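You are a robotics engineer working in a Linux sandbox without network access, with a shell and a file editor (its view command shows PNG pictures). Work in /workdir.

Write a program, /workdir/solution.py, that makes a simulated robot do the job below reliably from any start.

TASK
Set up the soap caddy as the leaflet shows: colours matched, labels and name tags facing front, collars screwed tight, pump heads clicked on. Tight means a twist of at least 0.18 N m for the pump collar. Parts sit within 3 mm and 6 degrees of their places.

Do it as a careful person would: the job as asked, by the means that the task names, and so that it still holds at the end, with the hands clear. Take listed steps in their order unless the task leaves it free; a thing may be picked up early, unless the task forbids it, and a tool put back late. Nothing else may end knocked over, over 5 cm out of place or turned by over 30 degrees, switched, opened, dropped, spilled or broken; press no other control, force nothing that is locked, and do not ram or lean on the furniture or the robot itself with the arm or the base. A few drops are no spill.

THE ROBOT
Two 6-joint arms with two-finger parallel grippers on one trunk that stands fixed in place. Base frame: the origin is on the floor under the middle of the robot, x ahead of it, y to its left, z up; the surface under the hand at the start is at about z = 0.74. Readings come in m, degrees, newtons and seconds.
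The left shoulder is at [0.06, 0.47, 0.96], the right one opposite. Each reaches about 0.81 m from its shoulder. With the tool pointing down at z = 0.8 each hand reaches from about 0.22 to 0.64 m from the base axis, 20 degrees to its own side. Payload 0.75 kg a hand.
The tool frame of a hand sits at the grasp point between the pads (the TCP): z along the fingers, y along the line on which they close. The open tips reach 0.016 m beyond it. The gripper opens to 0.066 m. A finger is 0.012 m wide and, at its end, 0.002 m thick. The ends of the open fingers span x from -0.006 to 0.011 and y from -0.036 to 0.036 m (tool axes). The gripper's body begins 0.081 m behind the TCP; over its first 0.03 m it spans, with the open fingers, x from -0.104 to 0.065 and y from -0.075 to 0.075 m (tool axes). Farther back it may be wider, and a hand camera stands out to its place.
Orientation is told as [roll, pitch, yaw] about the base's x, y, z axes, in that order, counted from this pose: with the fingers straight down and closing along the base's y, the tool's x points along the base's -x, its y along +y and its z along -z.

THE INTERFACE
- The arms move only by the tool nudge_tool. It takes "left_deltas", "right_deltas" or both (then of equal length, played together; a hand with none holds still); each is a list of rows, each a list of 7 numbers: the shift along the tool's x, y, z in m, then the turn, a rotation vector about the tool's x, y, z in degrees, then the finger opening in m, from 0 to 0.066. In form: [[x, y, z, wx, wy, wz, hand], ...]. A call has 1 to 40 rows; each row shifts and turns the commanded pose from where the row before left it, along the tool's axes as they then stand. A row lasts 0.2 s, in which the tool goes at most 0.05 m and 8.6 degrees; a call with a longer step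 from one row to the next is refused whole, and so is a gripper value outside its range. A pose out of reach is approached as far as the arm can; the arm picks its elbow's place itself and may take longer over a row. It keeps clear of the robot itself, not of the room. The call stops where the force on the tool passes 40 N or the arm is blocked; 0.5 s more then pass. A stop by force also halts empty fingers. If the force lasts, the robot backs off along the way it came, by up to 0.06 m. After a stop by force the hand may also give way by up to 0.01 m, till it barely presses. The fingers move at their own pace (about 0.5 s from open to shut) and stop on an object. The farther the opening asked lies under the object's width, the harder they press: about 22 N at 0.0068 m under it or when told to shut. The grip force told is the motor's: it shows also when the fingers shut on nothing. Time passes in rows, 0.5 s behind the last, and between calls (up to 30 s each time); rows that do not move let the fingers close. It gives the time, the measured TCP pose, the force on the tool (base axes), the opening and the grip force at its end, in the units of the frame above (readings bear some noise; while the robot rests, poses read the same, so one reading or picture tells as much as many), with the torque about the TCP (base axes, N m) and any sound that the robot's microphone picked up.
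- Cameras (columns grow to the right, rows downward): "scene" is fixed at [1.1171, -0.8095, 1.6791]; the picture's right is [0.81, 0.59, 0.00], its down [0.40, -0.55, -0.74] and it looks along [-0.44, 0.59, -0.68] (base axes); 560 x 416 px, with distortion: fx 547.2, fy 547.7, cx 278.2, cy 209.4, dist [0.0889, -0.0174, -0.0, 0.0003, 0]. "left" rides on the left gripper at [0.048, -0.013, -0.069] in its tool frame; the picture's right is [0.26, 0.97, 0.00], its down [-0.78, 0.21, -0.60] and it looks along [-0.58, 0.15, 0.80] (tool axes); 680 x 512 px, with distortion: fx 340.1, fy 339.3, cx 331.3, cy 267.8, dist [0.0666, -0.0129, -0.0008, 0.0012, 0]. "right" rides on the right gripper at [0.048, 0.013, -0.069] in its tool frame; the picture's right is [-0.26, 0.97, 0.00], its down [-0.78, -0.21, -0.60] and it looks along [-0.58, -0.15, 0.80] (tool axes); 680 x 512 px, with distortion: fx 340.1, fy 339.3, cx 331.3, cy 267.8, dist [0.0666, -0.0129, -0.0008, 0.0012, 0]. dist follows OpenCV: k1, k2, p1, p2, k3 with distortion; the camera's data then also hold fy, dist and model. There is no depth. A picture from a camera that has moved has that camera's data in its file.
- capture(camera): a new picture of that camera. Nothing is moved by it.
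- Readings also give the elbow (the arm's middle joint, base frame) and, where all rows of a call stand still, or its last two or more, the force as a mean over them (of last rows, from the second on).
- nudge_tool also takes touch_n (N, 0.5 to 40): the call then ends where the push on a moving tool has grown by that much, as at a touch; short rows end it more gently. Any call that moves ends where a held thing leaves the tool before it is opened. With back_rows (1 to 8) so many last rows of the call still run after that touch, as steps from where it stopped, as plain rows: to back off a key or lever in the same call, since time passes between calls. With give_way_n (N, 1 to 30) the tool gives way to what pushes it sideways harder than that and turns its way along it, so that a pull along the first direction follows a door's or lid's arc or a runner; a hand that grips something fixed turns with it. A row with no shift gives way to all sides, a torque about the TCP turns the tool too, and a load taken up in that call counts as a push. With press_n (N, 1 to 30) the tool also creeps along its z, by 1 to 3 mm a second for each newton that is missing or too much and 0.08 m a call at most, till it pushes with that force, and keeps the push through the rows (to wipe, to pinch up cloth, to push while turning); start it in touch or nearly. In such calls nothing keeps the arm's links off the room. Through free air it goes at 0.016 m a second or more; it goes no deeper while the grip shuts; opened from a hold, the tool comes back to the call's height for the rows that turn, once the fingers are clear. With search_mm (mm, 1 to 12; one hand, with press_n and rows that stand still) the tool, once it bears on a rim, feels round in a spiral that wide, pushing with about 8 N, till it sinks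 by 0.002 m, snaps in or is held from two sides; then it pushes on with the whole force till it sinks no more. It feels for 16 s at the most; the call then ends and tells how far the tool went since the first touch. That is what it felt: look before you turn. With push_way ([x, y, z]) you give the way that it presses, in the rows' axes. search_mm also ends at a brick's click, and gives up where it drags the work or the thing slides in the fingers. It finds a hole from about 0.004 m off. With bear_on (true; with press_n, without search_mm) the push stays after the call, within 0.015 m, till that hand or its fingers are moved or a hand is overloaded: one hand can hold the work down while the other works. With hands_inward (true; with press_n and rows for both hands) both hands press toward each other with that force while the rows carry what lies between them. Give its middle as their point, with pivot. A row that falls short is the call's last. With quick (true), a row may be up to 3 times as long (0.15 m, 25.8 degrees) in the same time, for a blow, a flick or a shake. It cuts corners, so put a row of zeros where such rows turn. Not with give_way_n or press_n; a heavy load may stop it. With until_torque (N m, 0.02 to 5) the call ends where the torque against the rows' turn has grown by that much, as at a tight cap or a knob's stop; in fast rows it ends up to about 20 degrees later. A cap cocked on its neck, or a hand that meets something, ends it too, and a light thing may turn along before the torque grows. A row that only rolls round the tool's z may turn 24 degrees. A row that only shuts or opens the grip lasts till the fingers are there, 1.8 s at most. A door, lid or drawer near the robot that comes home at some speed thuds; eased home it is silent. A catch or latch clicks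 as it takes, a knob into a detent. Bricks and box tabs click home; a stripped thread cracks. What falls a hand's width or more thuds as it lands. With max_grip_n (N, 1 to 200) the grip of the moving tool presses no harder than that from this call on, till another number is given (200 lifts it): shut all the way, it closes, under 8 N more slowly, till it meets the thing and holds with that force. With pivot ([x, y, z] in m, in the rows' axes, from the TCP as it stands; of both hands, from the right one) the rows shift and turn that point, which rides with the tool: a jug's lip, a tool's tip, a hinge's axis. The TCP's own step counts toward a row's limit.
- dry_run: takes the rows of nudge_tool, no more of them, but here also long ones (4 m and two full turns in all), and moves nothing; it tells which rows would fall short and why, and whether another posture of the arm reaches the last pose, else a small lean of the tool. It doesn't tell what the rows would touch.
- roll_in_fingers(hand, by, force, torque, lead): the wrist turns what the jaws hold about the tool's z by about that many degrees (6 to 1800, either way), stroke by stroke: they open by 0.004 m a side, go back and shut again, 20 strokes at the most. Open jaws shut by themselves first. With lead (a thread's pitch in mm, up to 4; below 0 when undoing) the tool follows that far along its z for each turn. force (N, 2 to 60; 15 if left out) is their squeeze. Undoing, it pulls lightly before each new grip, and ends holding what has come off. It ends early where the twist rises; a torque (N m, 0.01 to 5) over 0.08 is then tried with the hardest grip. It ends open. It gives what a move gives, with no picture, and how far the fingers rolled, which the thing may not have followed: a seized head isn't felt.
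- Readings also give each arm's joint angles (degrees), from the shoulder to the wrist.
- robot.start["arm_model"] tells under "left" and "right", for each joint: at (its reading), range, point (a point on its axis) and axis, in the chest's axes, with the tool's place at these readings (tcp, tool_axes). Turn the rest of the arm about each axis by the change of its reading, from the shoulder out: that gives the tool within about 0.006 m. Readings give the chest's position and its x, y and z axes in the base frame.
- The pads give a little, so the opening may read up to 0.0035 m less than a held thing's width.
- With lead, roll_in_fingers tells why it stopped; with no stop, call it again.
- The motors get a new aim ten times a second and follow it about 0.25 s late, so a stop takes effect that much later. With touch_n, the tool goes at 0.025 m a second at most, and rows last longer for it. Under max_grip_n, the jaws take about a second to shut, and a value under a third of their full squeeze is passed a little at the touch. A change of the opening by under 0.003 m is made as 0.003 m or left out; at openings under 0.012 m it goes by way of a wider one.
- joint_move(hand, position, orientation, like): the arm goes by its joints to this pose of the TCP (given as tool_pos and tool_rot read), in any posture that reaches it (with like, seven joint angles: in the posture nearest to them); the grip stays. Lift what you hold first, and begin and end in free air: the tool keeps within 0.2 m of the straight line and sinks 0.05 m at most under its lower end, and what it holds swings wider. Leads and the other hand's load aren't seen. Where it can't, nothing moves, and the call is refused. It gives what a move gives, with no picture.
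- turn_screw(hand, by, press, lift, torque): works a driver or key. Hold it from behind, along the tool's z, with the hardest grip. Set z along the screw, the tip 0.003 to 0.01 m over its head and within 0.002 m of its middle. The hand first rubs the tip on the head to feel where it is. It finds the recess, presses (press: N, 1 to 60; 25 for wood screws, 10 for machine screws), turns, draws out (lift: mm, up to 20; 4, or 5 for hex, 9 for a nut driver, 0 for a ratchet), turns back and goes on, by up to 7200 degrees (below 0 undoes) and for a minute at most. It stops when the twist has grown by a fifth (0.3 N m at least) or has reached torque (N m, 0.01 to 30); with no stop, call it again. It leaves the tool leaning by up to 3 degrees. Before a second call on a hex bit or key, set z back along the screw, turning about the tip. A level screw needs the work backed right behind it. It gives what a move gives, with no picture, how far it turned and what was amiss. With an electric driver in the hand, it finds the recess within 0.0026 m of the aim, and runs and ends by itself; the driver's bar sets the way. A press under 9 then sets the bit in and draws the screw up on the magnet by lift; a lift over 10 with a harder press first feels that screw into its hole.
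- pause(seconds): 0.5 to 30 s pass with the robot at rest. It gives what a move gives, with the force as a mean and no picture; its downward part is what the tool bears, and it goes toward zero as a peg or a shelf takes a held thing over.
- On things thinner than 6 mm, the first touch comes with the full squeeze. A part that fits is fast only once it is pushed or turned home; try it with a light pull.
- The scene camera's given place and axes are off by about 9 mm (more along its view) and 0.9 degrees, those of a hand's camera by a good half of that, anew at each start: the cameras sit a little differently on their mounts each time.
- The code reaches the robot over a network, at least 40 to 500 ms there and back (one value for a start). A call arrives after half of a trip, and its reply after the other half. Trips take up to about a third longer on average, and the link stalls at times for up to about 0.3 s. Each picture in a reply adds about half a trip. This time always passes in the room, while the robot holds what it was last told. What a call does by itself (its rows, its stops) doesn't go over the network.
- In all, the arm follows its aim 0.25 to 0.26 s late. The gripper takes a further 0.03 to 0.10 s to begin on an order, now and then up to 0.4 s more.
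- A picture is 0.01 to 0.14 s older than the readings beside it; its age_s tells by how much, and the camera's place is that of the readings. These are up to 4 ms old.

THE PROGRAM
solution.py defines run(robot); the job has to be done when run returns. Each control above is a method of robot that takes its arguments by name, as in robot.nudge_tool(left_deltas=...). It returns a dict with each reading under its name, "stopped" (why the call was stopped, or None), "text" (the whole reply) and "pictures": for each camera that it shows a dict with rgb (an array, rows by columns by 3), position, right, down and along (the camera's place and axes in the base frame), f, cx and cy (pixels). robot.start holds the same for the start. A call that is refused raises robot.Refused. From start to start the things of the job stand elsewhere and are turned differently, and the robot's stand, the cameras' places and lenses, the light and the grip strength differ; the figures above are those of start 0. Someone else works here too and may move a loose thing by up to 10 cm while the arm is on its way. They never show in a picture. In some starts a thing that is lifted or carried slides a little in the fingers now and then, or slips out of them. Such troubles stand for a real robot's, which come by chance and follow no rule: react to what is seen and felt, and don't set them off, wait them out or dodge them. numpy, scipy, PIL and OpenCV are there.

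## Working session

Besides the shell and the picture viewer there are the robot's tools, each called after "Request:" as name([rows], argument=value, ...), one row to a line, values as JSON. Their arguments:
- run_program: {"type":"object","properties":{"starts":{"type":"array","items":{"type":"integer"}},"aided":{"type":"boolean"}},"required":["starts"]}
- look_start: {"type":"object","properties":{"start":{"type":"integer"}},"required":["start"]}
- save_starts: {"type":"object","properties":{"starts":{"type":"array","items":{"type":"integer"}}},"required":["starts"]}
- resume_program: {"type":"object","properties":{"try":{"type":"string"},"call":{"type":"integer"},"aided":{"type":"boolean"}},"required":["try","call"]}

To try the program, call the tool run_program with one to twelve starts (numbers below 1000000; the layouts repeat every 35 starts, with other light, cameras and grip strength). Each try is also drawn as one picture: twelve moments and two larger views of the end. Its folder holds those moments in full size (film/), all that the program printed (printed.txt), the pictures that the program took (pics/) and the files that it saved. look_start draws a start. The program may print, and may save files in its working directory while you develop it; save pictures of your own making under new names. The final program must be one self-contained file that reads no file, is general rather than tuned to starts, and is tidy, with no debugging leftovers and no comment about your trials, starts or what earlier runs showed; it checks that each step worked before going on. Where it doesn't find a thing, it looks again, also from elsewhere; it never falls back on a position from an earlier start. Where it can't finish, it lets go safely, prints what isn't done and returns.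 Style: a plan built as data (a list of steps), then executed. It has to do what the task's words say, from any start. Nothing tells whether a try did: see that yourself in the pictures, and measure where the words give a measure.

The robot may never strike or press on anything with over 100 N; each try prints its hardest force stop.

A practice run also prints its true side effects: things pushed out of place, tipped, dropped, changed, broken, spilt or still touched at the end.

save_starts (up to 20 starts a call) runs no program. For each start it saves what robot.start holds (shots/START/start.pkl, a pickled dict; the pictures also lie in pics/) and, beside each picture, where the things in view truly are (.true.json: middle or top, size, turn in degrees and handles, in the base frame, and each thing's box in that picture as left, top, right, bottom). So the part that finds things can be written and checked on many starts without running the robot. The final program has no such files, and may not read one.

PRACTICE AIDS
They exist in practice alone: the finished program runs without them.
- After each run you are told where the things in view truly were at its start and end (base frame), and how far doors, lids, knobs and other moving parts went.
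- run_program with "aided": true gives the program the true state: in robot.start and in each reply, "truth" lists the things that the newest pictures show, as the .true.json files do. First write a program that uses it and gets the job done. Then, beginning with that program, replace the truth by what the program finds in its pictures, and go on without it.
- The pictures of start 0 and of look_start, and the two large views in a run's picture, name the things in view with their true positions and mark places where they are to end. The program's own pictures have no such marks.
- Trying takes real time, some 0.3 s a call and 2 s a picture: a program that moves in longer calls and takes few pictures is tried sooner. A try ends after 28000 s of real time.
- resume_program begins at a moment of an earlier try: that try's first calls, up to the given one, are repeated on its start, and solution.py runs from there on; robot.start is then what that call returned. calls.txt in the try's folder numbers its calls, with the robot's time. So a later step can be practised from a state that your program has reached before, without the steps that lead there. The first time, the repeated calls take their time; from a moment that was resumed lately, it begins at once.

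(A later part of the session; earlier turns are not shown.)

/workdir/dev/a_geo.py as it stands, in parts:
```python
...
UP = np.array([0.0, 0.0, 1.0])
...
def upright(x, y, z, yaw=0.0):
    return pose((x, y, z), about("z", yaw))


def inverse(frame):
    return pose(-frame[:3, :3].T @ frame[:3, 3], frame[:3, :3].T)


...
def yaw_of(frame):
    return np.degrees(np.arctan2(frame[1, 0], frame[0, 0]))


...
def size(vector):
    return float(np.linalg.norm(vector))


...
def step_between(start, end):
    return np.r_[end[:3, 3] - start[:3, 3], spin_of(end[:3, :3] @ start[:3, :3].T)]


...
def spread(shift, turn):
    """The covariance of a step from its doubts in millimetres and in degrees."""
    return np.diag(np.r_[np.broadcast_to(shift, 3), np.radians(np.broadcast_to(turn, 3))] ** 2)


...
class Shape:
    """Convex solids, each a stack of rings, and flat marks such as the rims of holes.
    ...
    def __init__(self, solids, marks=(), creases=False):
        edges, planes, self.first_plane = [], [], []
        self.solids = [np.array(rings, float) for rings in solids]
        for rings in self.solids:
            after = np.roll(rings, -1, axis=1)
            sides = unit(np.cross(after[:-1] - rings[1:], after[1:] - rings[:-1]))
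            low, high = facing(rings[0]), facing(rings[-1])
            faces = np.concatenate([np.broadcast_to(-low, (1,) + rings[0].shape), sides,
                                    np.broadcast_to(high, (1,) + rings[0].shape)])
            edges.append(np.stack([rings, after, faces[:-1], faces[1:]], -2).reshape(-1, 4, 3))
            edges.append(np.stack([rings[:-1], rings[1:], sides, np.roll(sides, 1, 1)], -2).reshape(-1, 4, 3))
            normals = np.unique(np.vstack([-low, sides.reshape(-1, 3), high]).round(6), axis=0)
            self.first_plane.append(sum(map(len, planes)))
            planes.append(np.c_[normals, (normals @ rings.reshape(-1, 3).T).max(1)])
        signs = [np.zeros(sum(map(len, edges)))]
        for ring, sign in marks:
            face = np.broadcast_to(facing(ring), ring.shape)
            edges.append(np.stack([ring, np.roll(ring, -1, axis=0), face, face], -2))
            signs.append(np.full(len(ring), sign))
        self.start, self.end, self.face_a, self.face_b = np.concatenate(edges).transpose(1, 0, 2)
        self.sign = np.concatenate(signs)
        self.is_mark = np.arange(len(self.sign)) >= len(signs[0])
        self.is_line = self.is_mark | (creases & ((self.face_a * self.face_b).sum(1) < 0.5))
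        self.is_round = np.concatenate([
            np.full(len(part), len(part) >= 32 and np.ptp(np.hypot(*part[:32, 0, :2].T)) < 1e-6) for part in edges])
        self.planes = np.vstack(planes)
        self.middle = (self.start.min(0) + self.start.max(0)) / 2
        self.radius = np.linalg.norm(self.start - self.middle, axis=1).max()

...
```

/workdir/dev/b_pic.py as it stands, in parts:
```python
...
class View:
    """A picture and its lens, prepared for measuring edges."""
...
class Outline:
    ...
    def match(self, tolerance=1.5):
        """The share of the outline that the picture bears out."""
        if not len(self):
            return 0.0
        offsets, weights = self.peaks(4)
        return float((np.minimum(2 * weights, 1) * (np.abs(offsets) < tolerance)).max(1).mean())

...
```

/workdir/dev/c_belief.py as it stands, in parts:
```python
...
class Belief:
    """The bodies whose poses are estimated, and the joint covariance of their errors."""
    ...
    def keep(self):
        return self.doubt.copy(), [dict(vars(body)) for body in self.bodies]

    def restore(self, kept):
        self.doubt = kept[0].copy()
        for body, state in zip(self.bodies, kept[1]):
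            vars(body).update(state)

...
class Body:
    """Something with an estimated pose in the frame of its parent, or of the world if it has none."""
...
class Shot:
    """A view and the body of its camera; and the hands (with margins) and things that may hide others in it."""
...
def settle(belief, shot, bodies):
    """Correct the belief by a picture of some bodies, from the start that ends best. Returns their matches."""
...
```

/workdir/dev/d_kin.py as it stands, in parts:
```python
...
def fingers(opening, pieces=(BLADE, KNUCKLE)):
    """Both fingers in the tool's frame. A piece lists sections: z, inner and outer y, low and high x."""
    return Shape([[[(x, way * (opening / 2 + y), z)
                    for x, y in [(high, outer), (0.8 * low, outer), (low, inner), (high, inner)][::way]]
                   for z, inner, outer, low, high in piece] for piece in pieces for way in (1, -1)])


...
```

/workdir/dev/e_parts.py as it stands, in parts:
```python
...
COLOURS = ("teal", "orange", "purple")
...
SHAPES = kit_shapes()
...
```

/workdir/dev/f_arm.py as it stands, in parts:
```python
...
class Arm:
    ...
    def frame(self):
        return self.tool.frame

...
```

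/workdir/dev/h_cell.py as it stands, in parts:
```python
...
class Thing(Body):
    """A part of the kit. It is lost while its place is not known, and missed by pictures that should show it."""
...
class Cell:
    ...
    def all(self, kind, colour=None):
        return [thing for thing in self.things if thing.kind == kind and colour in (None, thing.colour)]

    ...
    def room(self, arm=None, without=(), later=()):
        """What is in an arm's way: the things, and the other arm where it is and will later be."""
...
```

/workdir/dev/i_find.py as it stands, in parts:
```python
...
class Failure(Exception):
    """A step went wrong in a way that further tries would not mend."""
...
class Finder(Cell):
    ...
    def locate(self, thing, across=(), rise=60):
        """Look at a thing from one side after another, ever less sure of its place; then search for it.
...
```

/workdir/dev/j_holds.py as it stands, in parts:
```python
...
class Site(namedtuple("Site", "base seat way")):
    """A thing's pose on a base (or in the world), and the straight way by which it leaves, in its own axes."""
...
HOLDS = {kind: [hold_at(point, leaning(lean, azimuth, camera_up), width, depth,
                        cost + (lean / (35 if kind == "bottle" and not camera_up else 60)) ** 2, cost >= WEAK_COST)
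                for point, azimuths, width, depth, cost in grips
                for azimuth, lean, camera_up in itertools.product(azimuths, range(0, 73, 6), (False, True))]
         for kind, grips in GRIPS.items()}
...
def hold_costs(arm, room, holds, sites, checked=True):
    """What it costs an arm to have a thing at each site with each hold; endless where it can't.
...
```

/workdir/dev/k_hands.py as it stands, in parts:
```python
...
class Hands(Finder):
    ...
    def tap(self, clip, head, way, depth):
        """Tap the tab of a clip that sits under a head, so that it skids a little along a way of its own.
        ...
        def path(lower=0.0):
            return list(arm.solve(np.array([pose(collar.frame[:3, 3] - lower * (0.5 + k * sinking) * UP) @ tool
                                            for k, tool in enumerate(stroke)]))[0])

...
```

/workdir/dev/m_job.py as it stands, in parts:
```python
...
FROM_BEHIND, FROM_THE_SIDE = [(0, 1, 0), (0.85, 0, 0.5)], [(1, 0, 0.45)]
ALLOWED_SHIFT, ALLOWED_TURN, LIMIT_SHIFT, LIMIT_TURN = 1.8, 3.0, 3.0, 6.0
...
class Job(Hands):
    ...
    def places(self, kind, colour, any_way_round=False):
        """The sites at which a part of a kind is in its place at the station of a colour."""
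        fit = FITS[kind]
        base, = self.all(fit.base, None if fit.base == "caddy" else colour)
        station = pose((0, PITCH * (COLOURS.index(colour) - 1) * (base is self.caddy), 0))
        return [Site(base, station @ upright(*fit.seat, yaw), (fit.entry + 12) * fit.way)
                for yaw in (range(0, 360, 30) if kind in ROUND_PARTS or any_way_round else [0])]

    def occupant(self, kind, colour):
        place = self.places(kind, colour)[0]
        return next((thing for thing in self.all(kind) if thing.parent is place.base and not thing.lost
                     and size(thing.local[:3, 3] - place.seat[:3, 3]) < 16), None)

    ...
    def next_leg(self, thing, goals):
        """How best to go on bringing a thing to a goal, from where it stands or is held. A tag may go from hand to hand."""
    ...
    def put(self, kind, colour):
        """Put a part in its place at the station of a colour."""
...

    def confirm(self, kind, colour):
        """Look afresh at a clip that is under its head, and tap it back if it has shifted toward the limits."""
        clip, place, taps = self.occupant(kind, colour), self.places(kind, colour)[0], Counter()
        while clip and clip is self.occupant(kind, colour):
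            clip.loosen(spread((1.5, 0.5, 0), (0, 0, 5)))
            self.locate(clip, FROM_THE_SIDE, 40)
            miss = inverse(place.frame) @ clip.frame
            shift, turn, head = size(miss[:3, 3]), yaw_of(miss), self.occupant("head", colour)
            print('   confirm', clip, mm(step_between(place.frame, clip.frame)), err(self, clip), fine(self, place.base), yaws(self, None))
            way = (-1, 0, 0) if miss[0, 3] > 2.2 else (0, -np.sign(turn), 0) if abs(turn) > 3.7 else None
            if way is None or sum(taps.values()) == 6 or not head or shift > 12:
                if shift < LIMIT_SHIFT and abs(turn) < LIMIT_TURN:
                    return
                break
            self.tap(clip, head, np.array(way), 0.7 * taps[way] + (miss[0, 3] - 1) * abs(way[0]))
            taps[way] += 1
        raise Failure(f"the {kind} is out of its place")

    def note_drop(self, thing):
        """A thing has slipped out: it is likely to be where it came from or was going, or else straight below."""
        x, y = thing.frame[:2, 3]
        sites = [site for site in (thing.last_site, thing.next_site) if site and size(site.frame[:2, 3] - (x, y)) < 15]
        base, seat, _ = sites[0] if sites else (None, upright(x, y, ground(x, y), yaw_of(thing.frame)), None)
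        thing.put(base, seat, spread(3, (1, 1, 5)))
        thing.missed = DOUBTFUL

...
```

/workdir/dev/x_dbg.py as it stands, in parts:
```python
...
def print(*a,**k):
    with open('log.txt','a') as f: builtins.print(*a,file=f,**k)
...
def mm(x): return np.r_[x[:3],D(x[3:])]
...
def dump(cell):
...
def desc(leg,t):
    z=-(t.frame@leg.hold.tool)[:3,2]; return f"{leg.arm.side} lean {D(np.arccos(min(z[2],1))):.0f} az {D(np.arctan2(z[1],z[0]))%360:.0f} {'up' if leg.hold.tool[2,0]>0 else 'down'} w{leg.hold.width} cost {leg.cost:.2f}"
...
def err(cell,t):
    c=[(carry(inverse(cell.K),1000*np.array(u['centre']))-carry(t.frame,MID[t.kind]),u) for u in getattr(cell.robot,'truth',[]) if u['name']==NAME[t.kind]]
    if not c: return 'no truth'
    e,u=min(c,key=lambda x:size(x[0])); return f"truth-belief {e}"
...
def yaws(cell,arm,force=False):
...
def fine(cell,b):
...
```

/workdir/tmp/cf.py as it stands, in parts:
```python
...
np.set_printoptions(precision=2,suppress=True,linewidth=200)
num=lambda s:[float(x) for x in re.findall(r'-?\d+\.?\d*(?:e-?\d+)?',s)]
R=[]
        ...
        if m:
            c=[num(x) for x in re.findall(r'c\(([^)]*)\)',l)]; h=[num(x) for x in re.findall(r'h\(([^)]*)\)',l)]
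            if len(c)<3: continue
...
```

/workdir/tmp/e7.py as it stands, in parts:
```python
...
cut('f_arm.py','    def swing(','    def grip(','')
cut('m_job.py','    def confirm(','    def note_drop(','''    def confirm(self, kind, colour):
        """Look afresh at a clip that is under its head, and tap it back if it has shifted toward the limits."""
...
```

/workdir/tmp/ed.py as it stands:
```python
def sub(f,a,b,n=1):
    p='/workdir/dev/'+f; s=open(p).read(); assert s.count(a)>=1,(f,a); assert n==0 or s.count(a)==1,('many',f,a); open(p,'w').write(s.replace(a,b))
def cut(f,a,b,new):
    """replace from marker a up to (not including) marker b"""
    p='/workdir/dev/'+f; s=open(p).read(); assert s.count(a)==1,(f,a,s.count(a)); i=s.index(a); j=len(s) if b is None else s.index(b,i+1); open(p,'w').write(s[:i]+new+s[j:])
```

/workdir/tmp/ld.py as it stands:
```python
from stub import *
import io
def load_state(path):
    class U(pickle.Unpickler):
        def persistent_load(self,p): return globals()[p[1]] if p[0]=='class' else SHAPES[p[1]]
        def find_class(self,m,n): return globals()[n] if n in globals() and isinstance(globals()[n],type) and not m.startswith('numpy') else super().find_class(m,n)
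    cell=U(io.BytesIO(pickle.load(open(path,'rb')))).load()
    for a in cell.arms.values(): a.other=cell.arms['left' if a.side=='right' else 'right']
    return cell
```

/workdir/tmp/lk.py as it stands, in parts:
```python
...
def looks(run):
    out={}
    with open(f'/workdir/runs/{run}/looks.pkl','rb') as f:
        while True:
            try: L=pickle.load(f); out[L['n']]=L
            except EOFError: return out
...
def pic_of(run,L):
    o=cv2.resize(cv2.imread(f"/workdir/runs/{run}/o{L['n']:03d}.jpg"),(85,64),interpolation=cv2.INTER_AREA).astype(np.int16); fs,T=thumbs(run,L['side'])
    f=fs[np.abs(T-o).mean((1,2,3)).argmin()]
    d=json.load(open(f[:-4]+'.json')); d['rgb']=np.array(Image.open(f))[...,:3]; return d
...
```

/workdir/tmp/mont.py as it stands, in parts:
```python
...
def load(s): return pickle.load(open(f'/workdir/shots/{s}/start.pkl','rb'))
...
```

View /workdir/tmp/a.png

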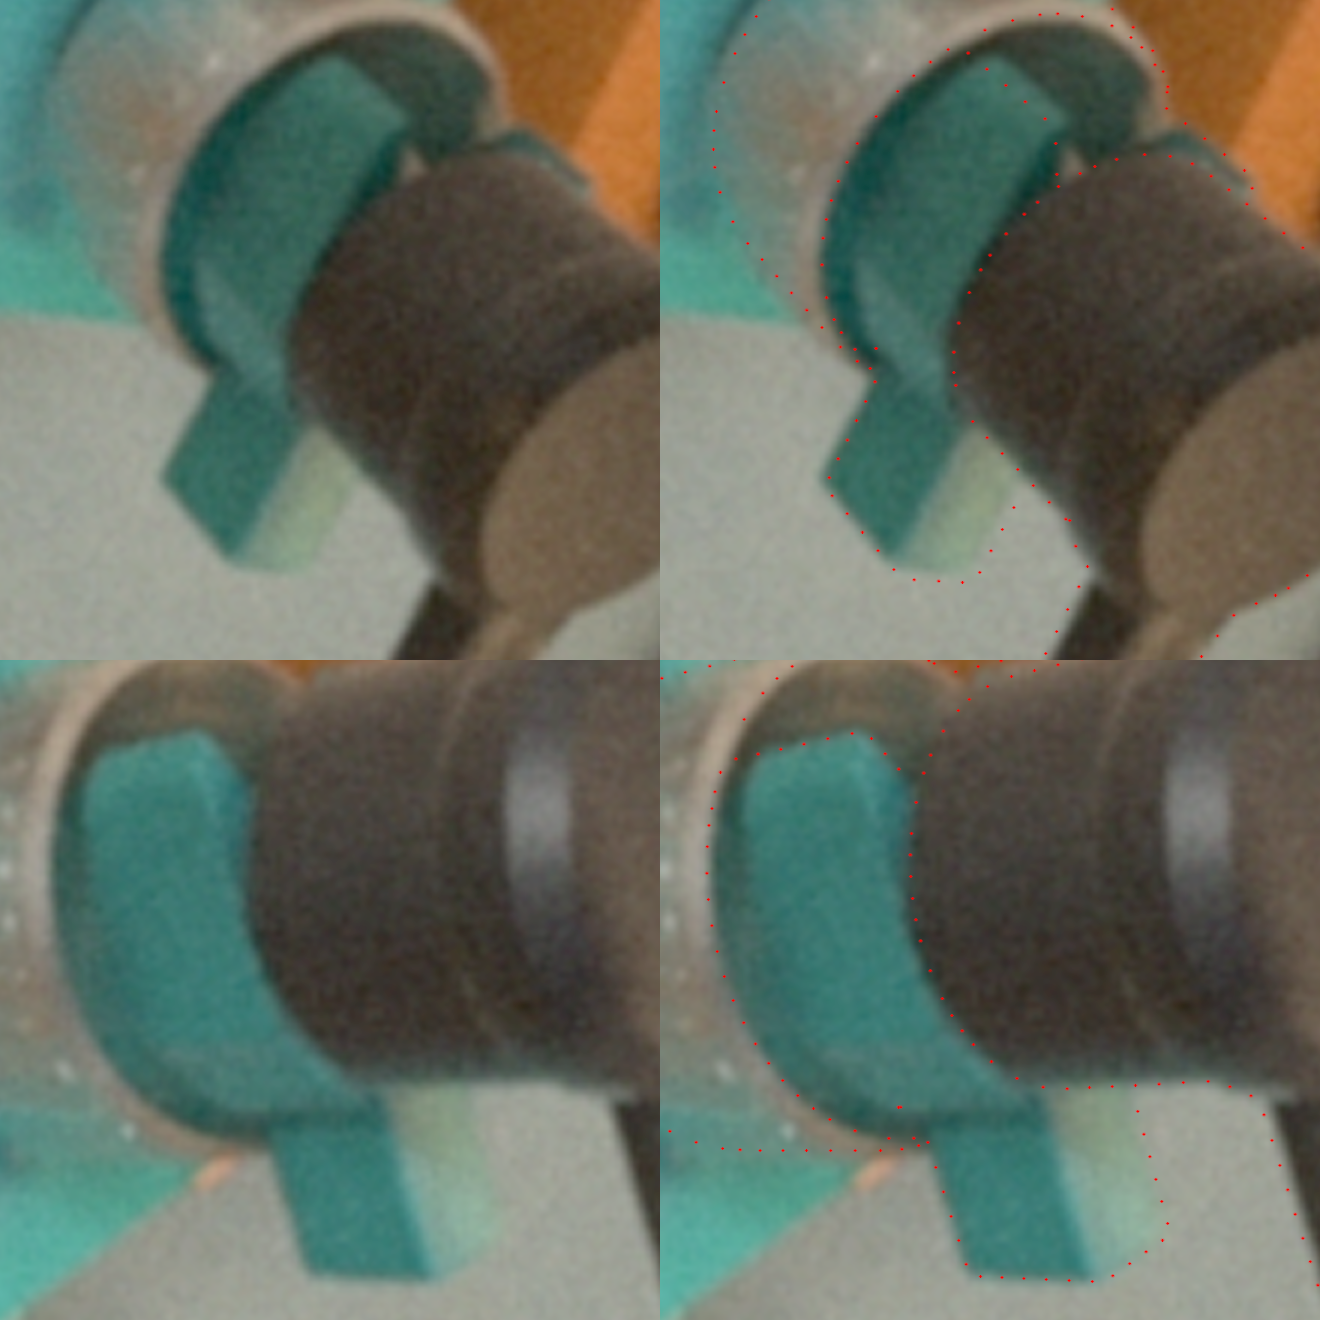

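```bash
cd /workdir/tmp; cat > t2.py <<'EOF'
from lk import *
import re,copy,os
num=lambda s:[float(x) for x in re.findall(r'-?\d+\.?\d*(?:e-?\d+)?',s)]
if not os.path.exists('cases.pkl'):
    cases=[]
    for f in sorted(glob.glob('/workdir/runs/069_start*/log.txt')+glob.glob('/workdir/runs/07[0-3]_start*/log.txt')):
        run=f.split('/')[-2]; LK=looks(run); pend=[]
        for l in open(f,errors='ignore'):
            m=re.match(r'\s+look (\d+) (\w+)',l)
            if m: pend=(pend if m[2]=='measure' else [])+[int(m[1])] if m[2] in('measure','locate') else []
            m=re.match(r'(?:MEAS|   confirm) (\w+) clip',l)
            if m:
                c=re.findall(r'c\(([^)]*)\)',l)
                if 'FINE' in l: v=num(c[0]); t=(v[0],v[1],v[3]) if 'c(' in l.split('TRUE')[0] else None
                else: t=num(c[COLOURS.index(m[1])]) if len(c)==3 else None
                if t: cases+=[(run,n,m[1],t,LK[n],pic_of(run,LK[n])) for n in pend]
                pend=[]
    pickle.dump(cases,open('cases.pkl','wb'))
cases=pickle.load(open('cases.pkl','rb'))
def part(shape,keep):
    s=copy.copy(shape); k=keep((s.start+s.end)/2)
    for a in ('start','end','face_a','face_b','sign','is_mark','is_line','is_round'): setattr(s,a,getattr(s,a)[k])
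    return s
C=SHAPES['clip']; CC=Shape(C.solids,creases=True); CC.is_line&=(CC.start+CC.end)[:,0]/2>12
V={'now':C,'nobottom':part(C,lambda m:(m[:,2]>1)|(m[:,0]>12)),'nobottom+cr':part(CC,lambda m:(m[:,2]>1)|(m[:,0]>12)),'tab':part(C,lambda m:m[:,0]>12),'tab+cr':part(CC,lambda m:m[:,0]>12)}
def job(case):
    run,n,col,t,L,pic=case; out=[]
    B=Belief(); cam=Body(B,None,np.eye(4),spread(0.1,0)); T=[Thing(B,k,F,spread(0,0),c) for k,c,F,m,h in L['things']]
    sh=Shot(View(pic),cam,[(Body(B,None,L['tool'],spread(0,0),fingers(L['width'])),1.0)],T)
    g=lambda k:[x for x in T if x.kind==k and x.colour==col][0]; c,b=g('clip'),g('bottle'); h=min((x for x in T if x.kind=='head'),key=lambda x:size((x.frame-b.frame)[:3,3])); hy=(inverse(b.frame)@h.frame)[1,3]; k0=B.keep()
    for name,S in V.items():
        for y0,sy in((hy,.35),(0,.35)):
            B.restore(k0); c.shape=S; c.put(b,upright(0.3,y0,123.8,t[2]*(abs(t[2])>6.5)*.6),spread((1.5,sy,.05),(.05,.05,6)))
            m=settle(B,sh,[c])[c]; out.append((c.local[0,3]-t[0],yaw_of(c.local)-t[2],m))
    return out
import multiprocessing as mp
R=np.array(mp.Pool(8).map(job,cases)); names=[f'{n} {y}' for n in V for y in('heady','0')]
for sel,lab in ((np.array([c[0][:3]=='069' for c in cases]),'069'),(np.array([c[0][:3]!='069' for c in cases]),'new')):
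    print(lab,sel.sum())
    for k,n in enumerate(names):
        r=R[sel,k]; ok=r[:,2]>.45; print(f'{n:20}',ok.sum(),'x',r[ok,0].mean().round(2),r[ok,0].std().round(2),np.abs(r[ok,0]).max().round(1),'yaw',r[ok,1].mean().round(2),r[ok,1].std().round(2),np.sort(np.abs(r[ok,1]))[-4:].round(1),'m',np.percentile(r[:,2],[10,50]).round(2))
EOF
nproc; OMP_NUM_THREADS=1 python3 t2.py
```

```text
2
069 33
now heady            33 x 0.28 0.91 2.8 yaw 0.08 1.34 [2.5 2.6 2.8 3.1] m [0.73 0.85]
now 0                33 x 0.25 0.89 2.8 yaw 0.35 1.32 [2.3 2.5 2.6 3.2] m [0.72 0.85]
nobottom heady       33 x 0.19 0.92 2.8 yaw 0.13 1.31 [2.3 2.5 2.8 3.1] m [0.73 0.85]
nobottom 0           33 x 0.17 0.9 2.7 yaw 0.35 1.29 [2.3 2.4 2.5 3.2] m [0.72 0.82]
nobottom+cr heady    33 x 0.18 0.81 2.6 yaw 0.19 1.1 [2.  2.  2.2 2.4] m [0.75 0.85]
nobottom+cr 0        33 x 0.1 0.8 2.6 yaw 0.41 1.06 [1.8 2.1 2.3 2.7] m [0.75 0.86]
tab heady            33 x -0.06 0.84 2.9 yaw 0.25 1.56 [2.6 2.6 3.  3.4] m [0.86 0.95]
tab 0                33 x -0.06 0.84 2.8 yaw 0.7 1.46 [2.8 2.8 3.  3.1] m [0.86 0.94]
tab+cr heady         33 x -0.17 0.68 1.9 yaw 0.19 1.49 [2.3 2.3 2.5 2.6] m [0.87 0.93]
tab+cr 0             33 x -0.18 0.68 1.9 yaw 0.63 1.33 [2.3 2.3 2.6 2.6] m [0.87 0.92]
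new 71
now heady            71 x -0.19 0.53 1.2 yaw 0.54 1.08 [2.2 2.5 2.6 2.7] m [0.74 0.85]
now 0                71 x -0.2 0.55 1.4 yaw 1.36 1.25 [3.1 3.2 3.9 4.8] m [0.7  0.84]
nobottom heady       71 x -0.19 0.53 1.3 yaw 0.54 1.07 [2.2 2.5 2.6 2.7] m [0.72 0.85]
nobottom 0           71 x -0.2 0.55 1.4 yaw 1.36 1.25 [3.3 3.4 3.9 4.8] m [0.69 0.83]
nobottom+cr heady    71 x -0.18 0.53 1.3 yaw 0.38 1.13 [2.4 2.6 2.8 3.4] m [0.69 0.83]
nobottom+cr 0        71 x -0.19 0.57 1.4 yaw 1.2 1.23 [3.  3.3 3.7 4.3] m [0.66 0.81]
tab heady            71 x -0.43 0.54 1.5 yaw 0.45 1.47 [3.1 3.6 3.6 4.2] m [0.84 1.  ]
tab 0                71 x -0.43 0.54 1.6 yaw 2.13 1.78 [5.2 5.5 5.6 5.9] m [0.87 1.  ]
tab+cr heady         71 x -0.5 0.57 1.4 yaw 0.15 1.44 [3.2 3.2 3.5 3.7] m [0.76 0.9 ]
tab+cr 0             71 x -0.49 0.55 1.5 yaw 1.82 1.71 [4.5 4.5 4.8 5.1] m [0.75 0.93]
```

```bash
cd /workdir/tmp; cat > e8.py <<'EOF'
from ed import *
cut('m_job.py','    def confirm(','    def note_drop(','''    def confirm(self, kind, colour):
        """Look afresh at a clip that is under its head, and tap it back if it has shifted toward the limits.
        Sideways it keeps to the stem, as the head does."""
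        clip, head, taps = self.occupant(kind, colour), self.occupant("head", colour), Counter()
        place = self.places(kind, colour)[0]
        while head and clip and clip.parent is place.base:
            clip.put(place.base, upright(clip.local[0, 3], head.local[1, 3], place.seat[2, 3], yaw_of(clip.local)),
                     spread((1.5, 0.35, 0.05), (0.05, 0.05, 6)))
            self.locate(clip, FROM_THE_SIDE, 40)
            miss = inverse(place.frame) @ clip.frame
            out, turn = miss[0, 3], yaw_of(miss)
            print('   confirm', clip, mm(step_between(place.frame, clip.frame)), err(self, clip), fine(self, place.base), yaws(self, None))
            is_done = (out < 2.2 and abs(turn) < 3.7) or sum(taps.values()) == 6
            if is_done and size(miss[:3, 3]) < LIMIT_SHIFT and abs(turn) < LIMIT_TURN:
                return
            if is_done or clip.parent is not place.base:
                break
            way = (-1, 0, 0) if out >= 2.2 else (0, -np.sign(turn), 0)
            taps[way] += 1
            self.tap(clip, head, np.array(way), 0.4 * taps[way] + 0.5 * out * abs(way[0]))
        raise Failure(f"the {kind} is out of its place")

''')
EOF
python3 e8.py; cd ..; grep -a -n -E "^STEP 2[4-9]|TROUBLE|review|hit|FAILED|== " runs/069_start229/log.txt | awk '/STEP 24/{f=1} f' | cut -c1-170; ls runs/069_start229/s2[3-9]*
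```

```text
669:STEP 24 see that the teal lock clip sits right call 1043 t 2035.2 cpu 367
673:STEP 25 click a head onto the teal bottle call 1047 t 2043.9 cpu 368
674:== head left lean 30 az 165 down w23.6 cost 0.87 [-49.23 -56.68 145.27] passes 0
676:TROUBLE click a head onto the teal bottle : the head is not where it was 1050
677:   review head
683:      hit head 0.45 0.25 [181.   177.01   4.  ] -158
684:      hit head 0.45 0.0 [ 32.86 107.85   0.  ] 90
685:      hit head 0.44 0.0 [ 32.86 119.85   0.  ] -135
686:      hit head 0.42 0.66 [140.33 262.02   4.  ] 150
687:      hit head 0.6 0.93 [140.47 262.08   4.  ] 10
688:      hit head 0.48 0.0 [224.86 113.85   0.  ] 180
689:      hit head 0.46 0.2 [174.94 173.91   4.  ] -163
690:      hit head 0.43 0.0 [215.86 107.85   0.  ] -60
691:TROUBLE click a head onto the teal bottle : the head cannot be brought to its place 1062
692:TROUBLE click a head onto the teal bottle : the head cannot be brought to its place 1064
693:TROUBLE click a head onto the teal bottle : the head cannot be brought to its place 1066
694:TROUBLE click a head onto the teal bottle : the head cannot be brought to its place 1068
695:FAILED Could not click a head onto the teal bottle: the head cannot be brought to its place.
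698:FAILED Not done: click a head onto the teal bottle; see that the orange lock clip sits right; click a head onto the orange bottle; see that the purple lock clip sits 
runs/069_start229/s23.pkl
runs/069_start229/s24.pkl
runs/069_start229/s25.pkl
```

```bash
cd /workdir/tmp; cat > t3.py <<'EOF'
from ld import *
cell=load_state('/workdir/runs/069_start229/s25.pkl')
H=sorted(cell.all('head'),key=lambda t:t.frame[1,3]); print([ (t.frame[:2,3].round(),round(yaw_of(t.frame))) for t in H],cell.arms['left'].shoulder.frame[:3,3])
H[0].local=upright(140.47,262.08,4,10); goals=cell.places('head','teal')
for t in H: print(desc(cell.next_leg(t,goals),t))
k=cell.belief.keep()
for t in H[1:]: t.local=upright(0,-500,0)
print('alone',desc(cell.next_leg(H[0],goals),H[0]))
arm=cell.arms['left']; room=cell.room(without=[H[0]]); site=Site(None,H[0].local,25*UP)
print(np.isfinite(hold_costs(arm,room,HOLDS['head'],[site],False)).sum(),np.isfinite(hold_costs(arm,room,HOLDS['head'],[site])).sum())
EOF
python3 t3.py
```

```text
[(array([115., 205.]), 15), (array([115., 290.]), -10), (array([115., 375.]), 0)] [-498.855  429.189  218.968]
NONE
l36d:0.7
l36d:1.5
alone l30d:0.9
73 39
```

```bash
cd /workdir; cat > tmp/mv.py <<'EOF'
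import glob,re,os,numpy as np
n=0
for f in sorted(glob.glob('runs/0[4-6][0-9]_start*/log.txt')):
    L=open(f,errors='ignore').read().split('\n')
    if not any(l.startswith('STEP 0 ') for l in L): continue
    n+=1; step=None
    for i,l in enumerate(L):
        if l.startswith('STEP'): step=int(l.split()[1])
        if l.startswith('   review') and step>0:
            hits=[]
            for k in L[i+1:i+60]:
                if k.startswith(('==','STEP','TROUBLE','   review')): break
                m=re.match(r'\s+hit (.*?) ([\d.]+) ([\d.]+) \[([^\]]*)\] (-?\d+)',k)
                if m: hits.append((float(m[3]),m[1],np.round([float(x) for x in m[4].split()[:2]]),m[5]))
            if hits and max(h[0] for h in hits)>.6: print(f[5:17],step,*max(hits,key=lambda h:h[0]),'|',k[:70])
print(n)
EOF
python3 tmp/mv.py
```

```text
047_start7/l 15 0.92 collar [ 69. 247.] 0 | == collar left lean 36 az 240 down w31.0 cost 0.92 [-45.19 -85.24 123.
048_start52/ 22 0.89 orange clip [ 130. -203.] 0 | == orange clip right lean 18 az 180 up w21.8 cost 0.29 [-48.42  34.04 
048_start52/ 29 0.93 purple clip [38. 95.] -26 | STEP 30 take the hands away call 779 t 1448.3 cpu 214
050_start54/ 25 0.93 head [ 32. 193.] 84 | == head left lean 6 az 129 down w23.6 cost 5.48 [ 40. 310.   4.] passe
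050_start66/ 3 0.8 teal bottle [ -42. -293.] 7 | STEP 4 draw the caddy within reach for the tags call 74 t 202.1 cpu 99
051_start103 21 0.85 purple clip [  83. -178.] -107 | TROUBLE slide the purple lock clip on : the purple clip cannot be brou
051_start40/ 27 0.89 head [ 36. 346.] 56 | == head left lean 30 az 281 down w23.6 cost 3.23 [ 80.   104.49   0.  
051_start57/ 15 0.84 collar [-39. 271.] 0 | TROUBLE put a collar on the teal bottle : the collar cannot be brought
051_start82/ 21 0.91 purple clip [  82. -274.] 0 | == purple clip right lean 30 az 180 down w21.8 cost 3.85 [-50.67  38.8
051_start92/ 22 0.85 orange clip [ 128. -188.] -13 | TROUBLE slide the orange lock clip on : the orange clip cannot be brou
054_start124 29 0.93 head [ 52. 375.] 33 | == head left lean 12 az 213 down w23.6 cost 0.09 [-48.23  86.72 145.04
057_start155 22 0.81 orange clip [ 164. -222.] -12 | == orange clip right lean 42 az 168 down w21.8 cost 1.38 [-50.14 -34.9
057_start159 25 0.9 head [ 50. 225.] 33 | == head left lean 6 az 168 down w23.6 cost 3.17 [ 60. 315.   4.] passe
062_start185 23 0.89 teal clip [ 134. -321.] -13 | == teal clip right lean 18 az 167 up w21.8 cost 0.23 [ -48.44 -102.61 
062_start192 21 0.86 purple clip [  99. -273.] 47 | == purple clip right lean 42 az 227 down w21.8 cost 4.08 [-50.48 106.9
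062_start197 19 0.9 collar [ 23. 314.] 0 | == collar left lean 0 az 52 down w31.0 cost 0.01 [-52.84  72.65 124.2 
062_start197 21 0.94 purple clip [   1. -320.] -7 | == purple clip right lean 42 az 173 down w21.8 cost 3.74 [-50.25 -70.3
062_start206 29 0.93 head [112. 303.] -16 | == head left lean 18 az 149 down w23.6 cost 0.19 [-53.91  74.89 145.66
069_start226 27 0.93 head [ 37. 357.] 93 | == head left lean 36 az 273 down w23.6 cost 1.02 [-53.09 -35.98 145.51
069_start229 25 0.93 head [140. 262.] 10 | TROUBLE click a head onto the teal bottle : the head cannot be brought
069_start233 17 0.77 collar [-25. 282.] 0 | == collar left lean 24 az 0 down w31.0 cost 1.04 [-49.91  35.9  123.92
069_start239 17 0.92 collar [ 43. 242.] 0 | == collar left lean 0 az 321 down w31.0 cost 0.01 [-54.53 -37.41 123.9
069_start239 29 0.83 head [ 42. 369.] -23 | == head left lean 0 az 325 down w23.6 cost 0.01 [-57.23  35.58 145.33]
069_start242 15 0.83 collar [-20. 227.] 0 | == collar left lean 24 az 15 down w31.0 cost 0.39 [ -45.56 -112.83  12
80
```

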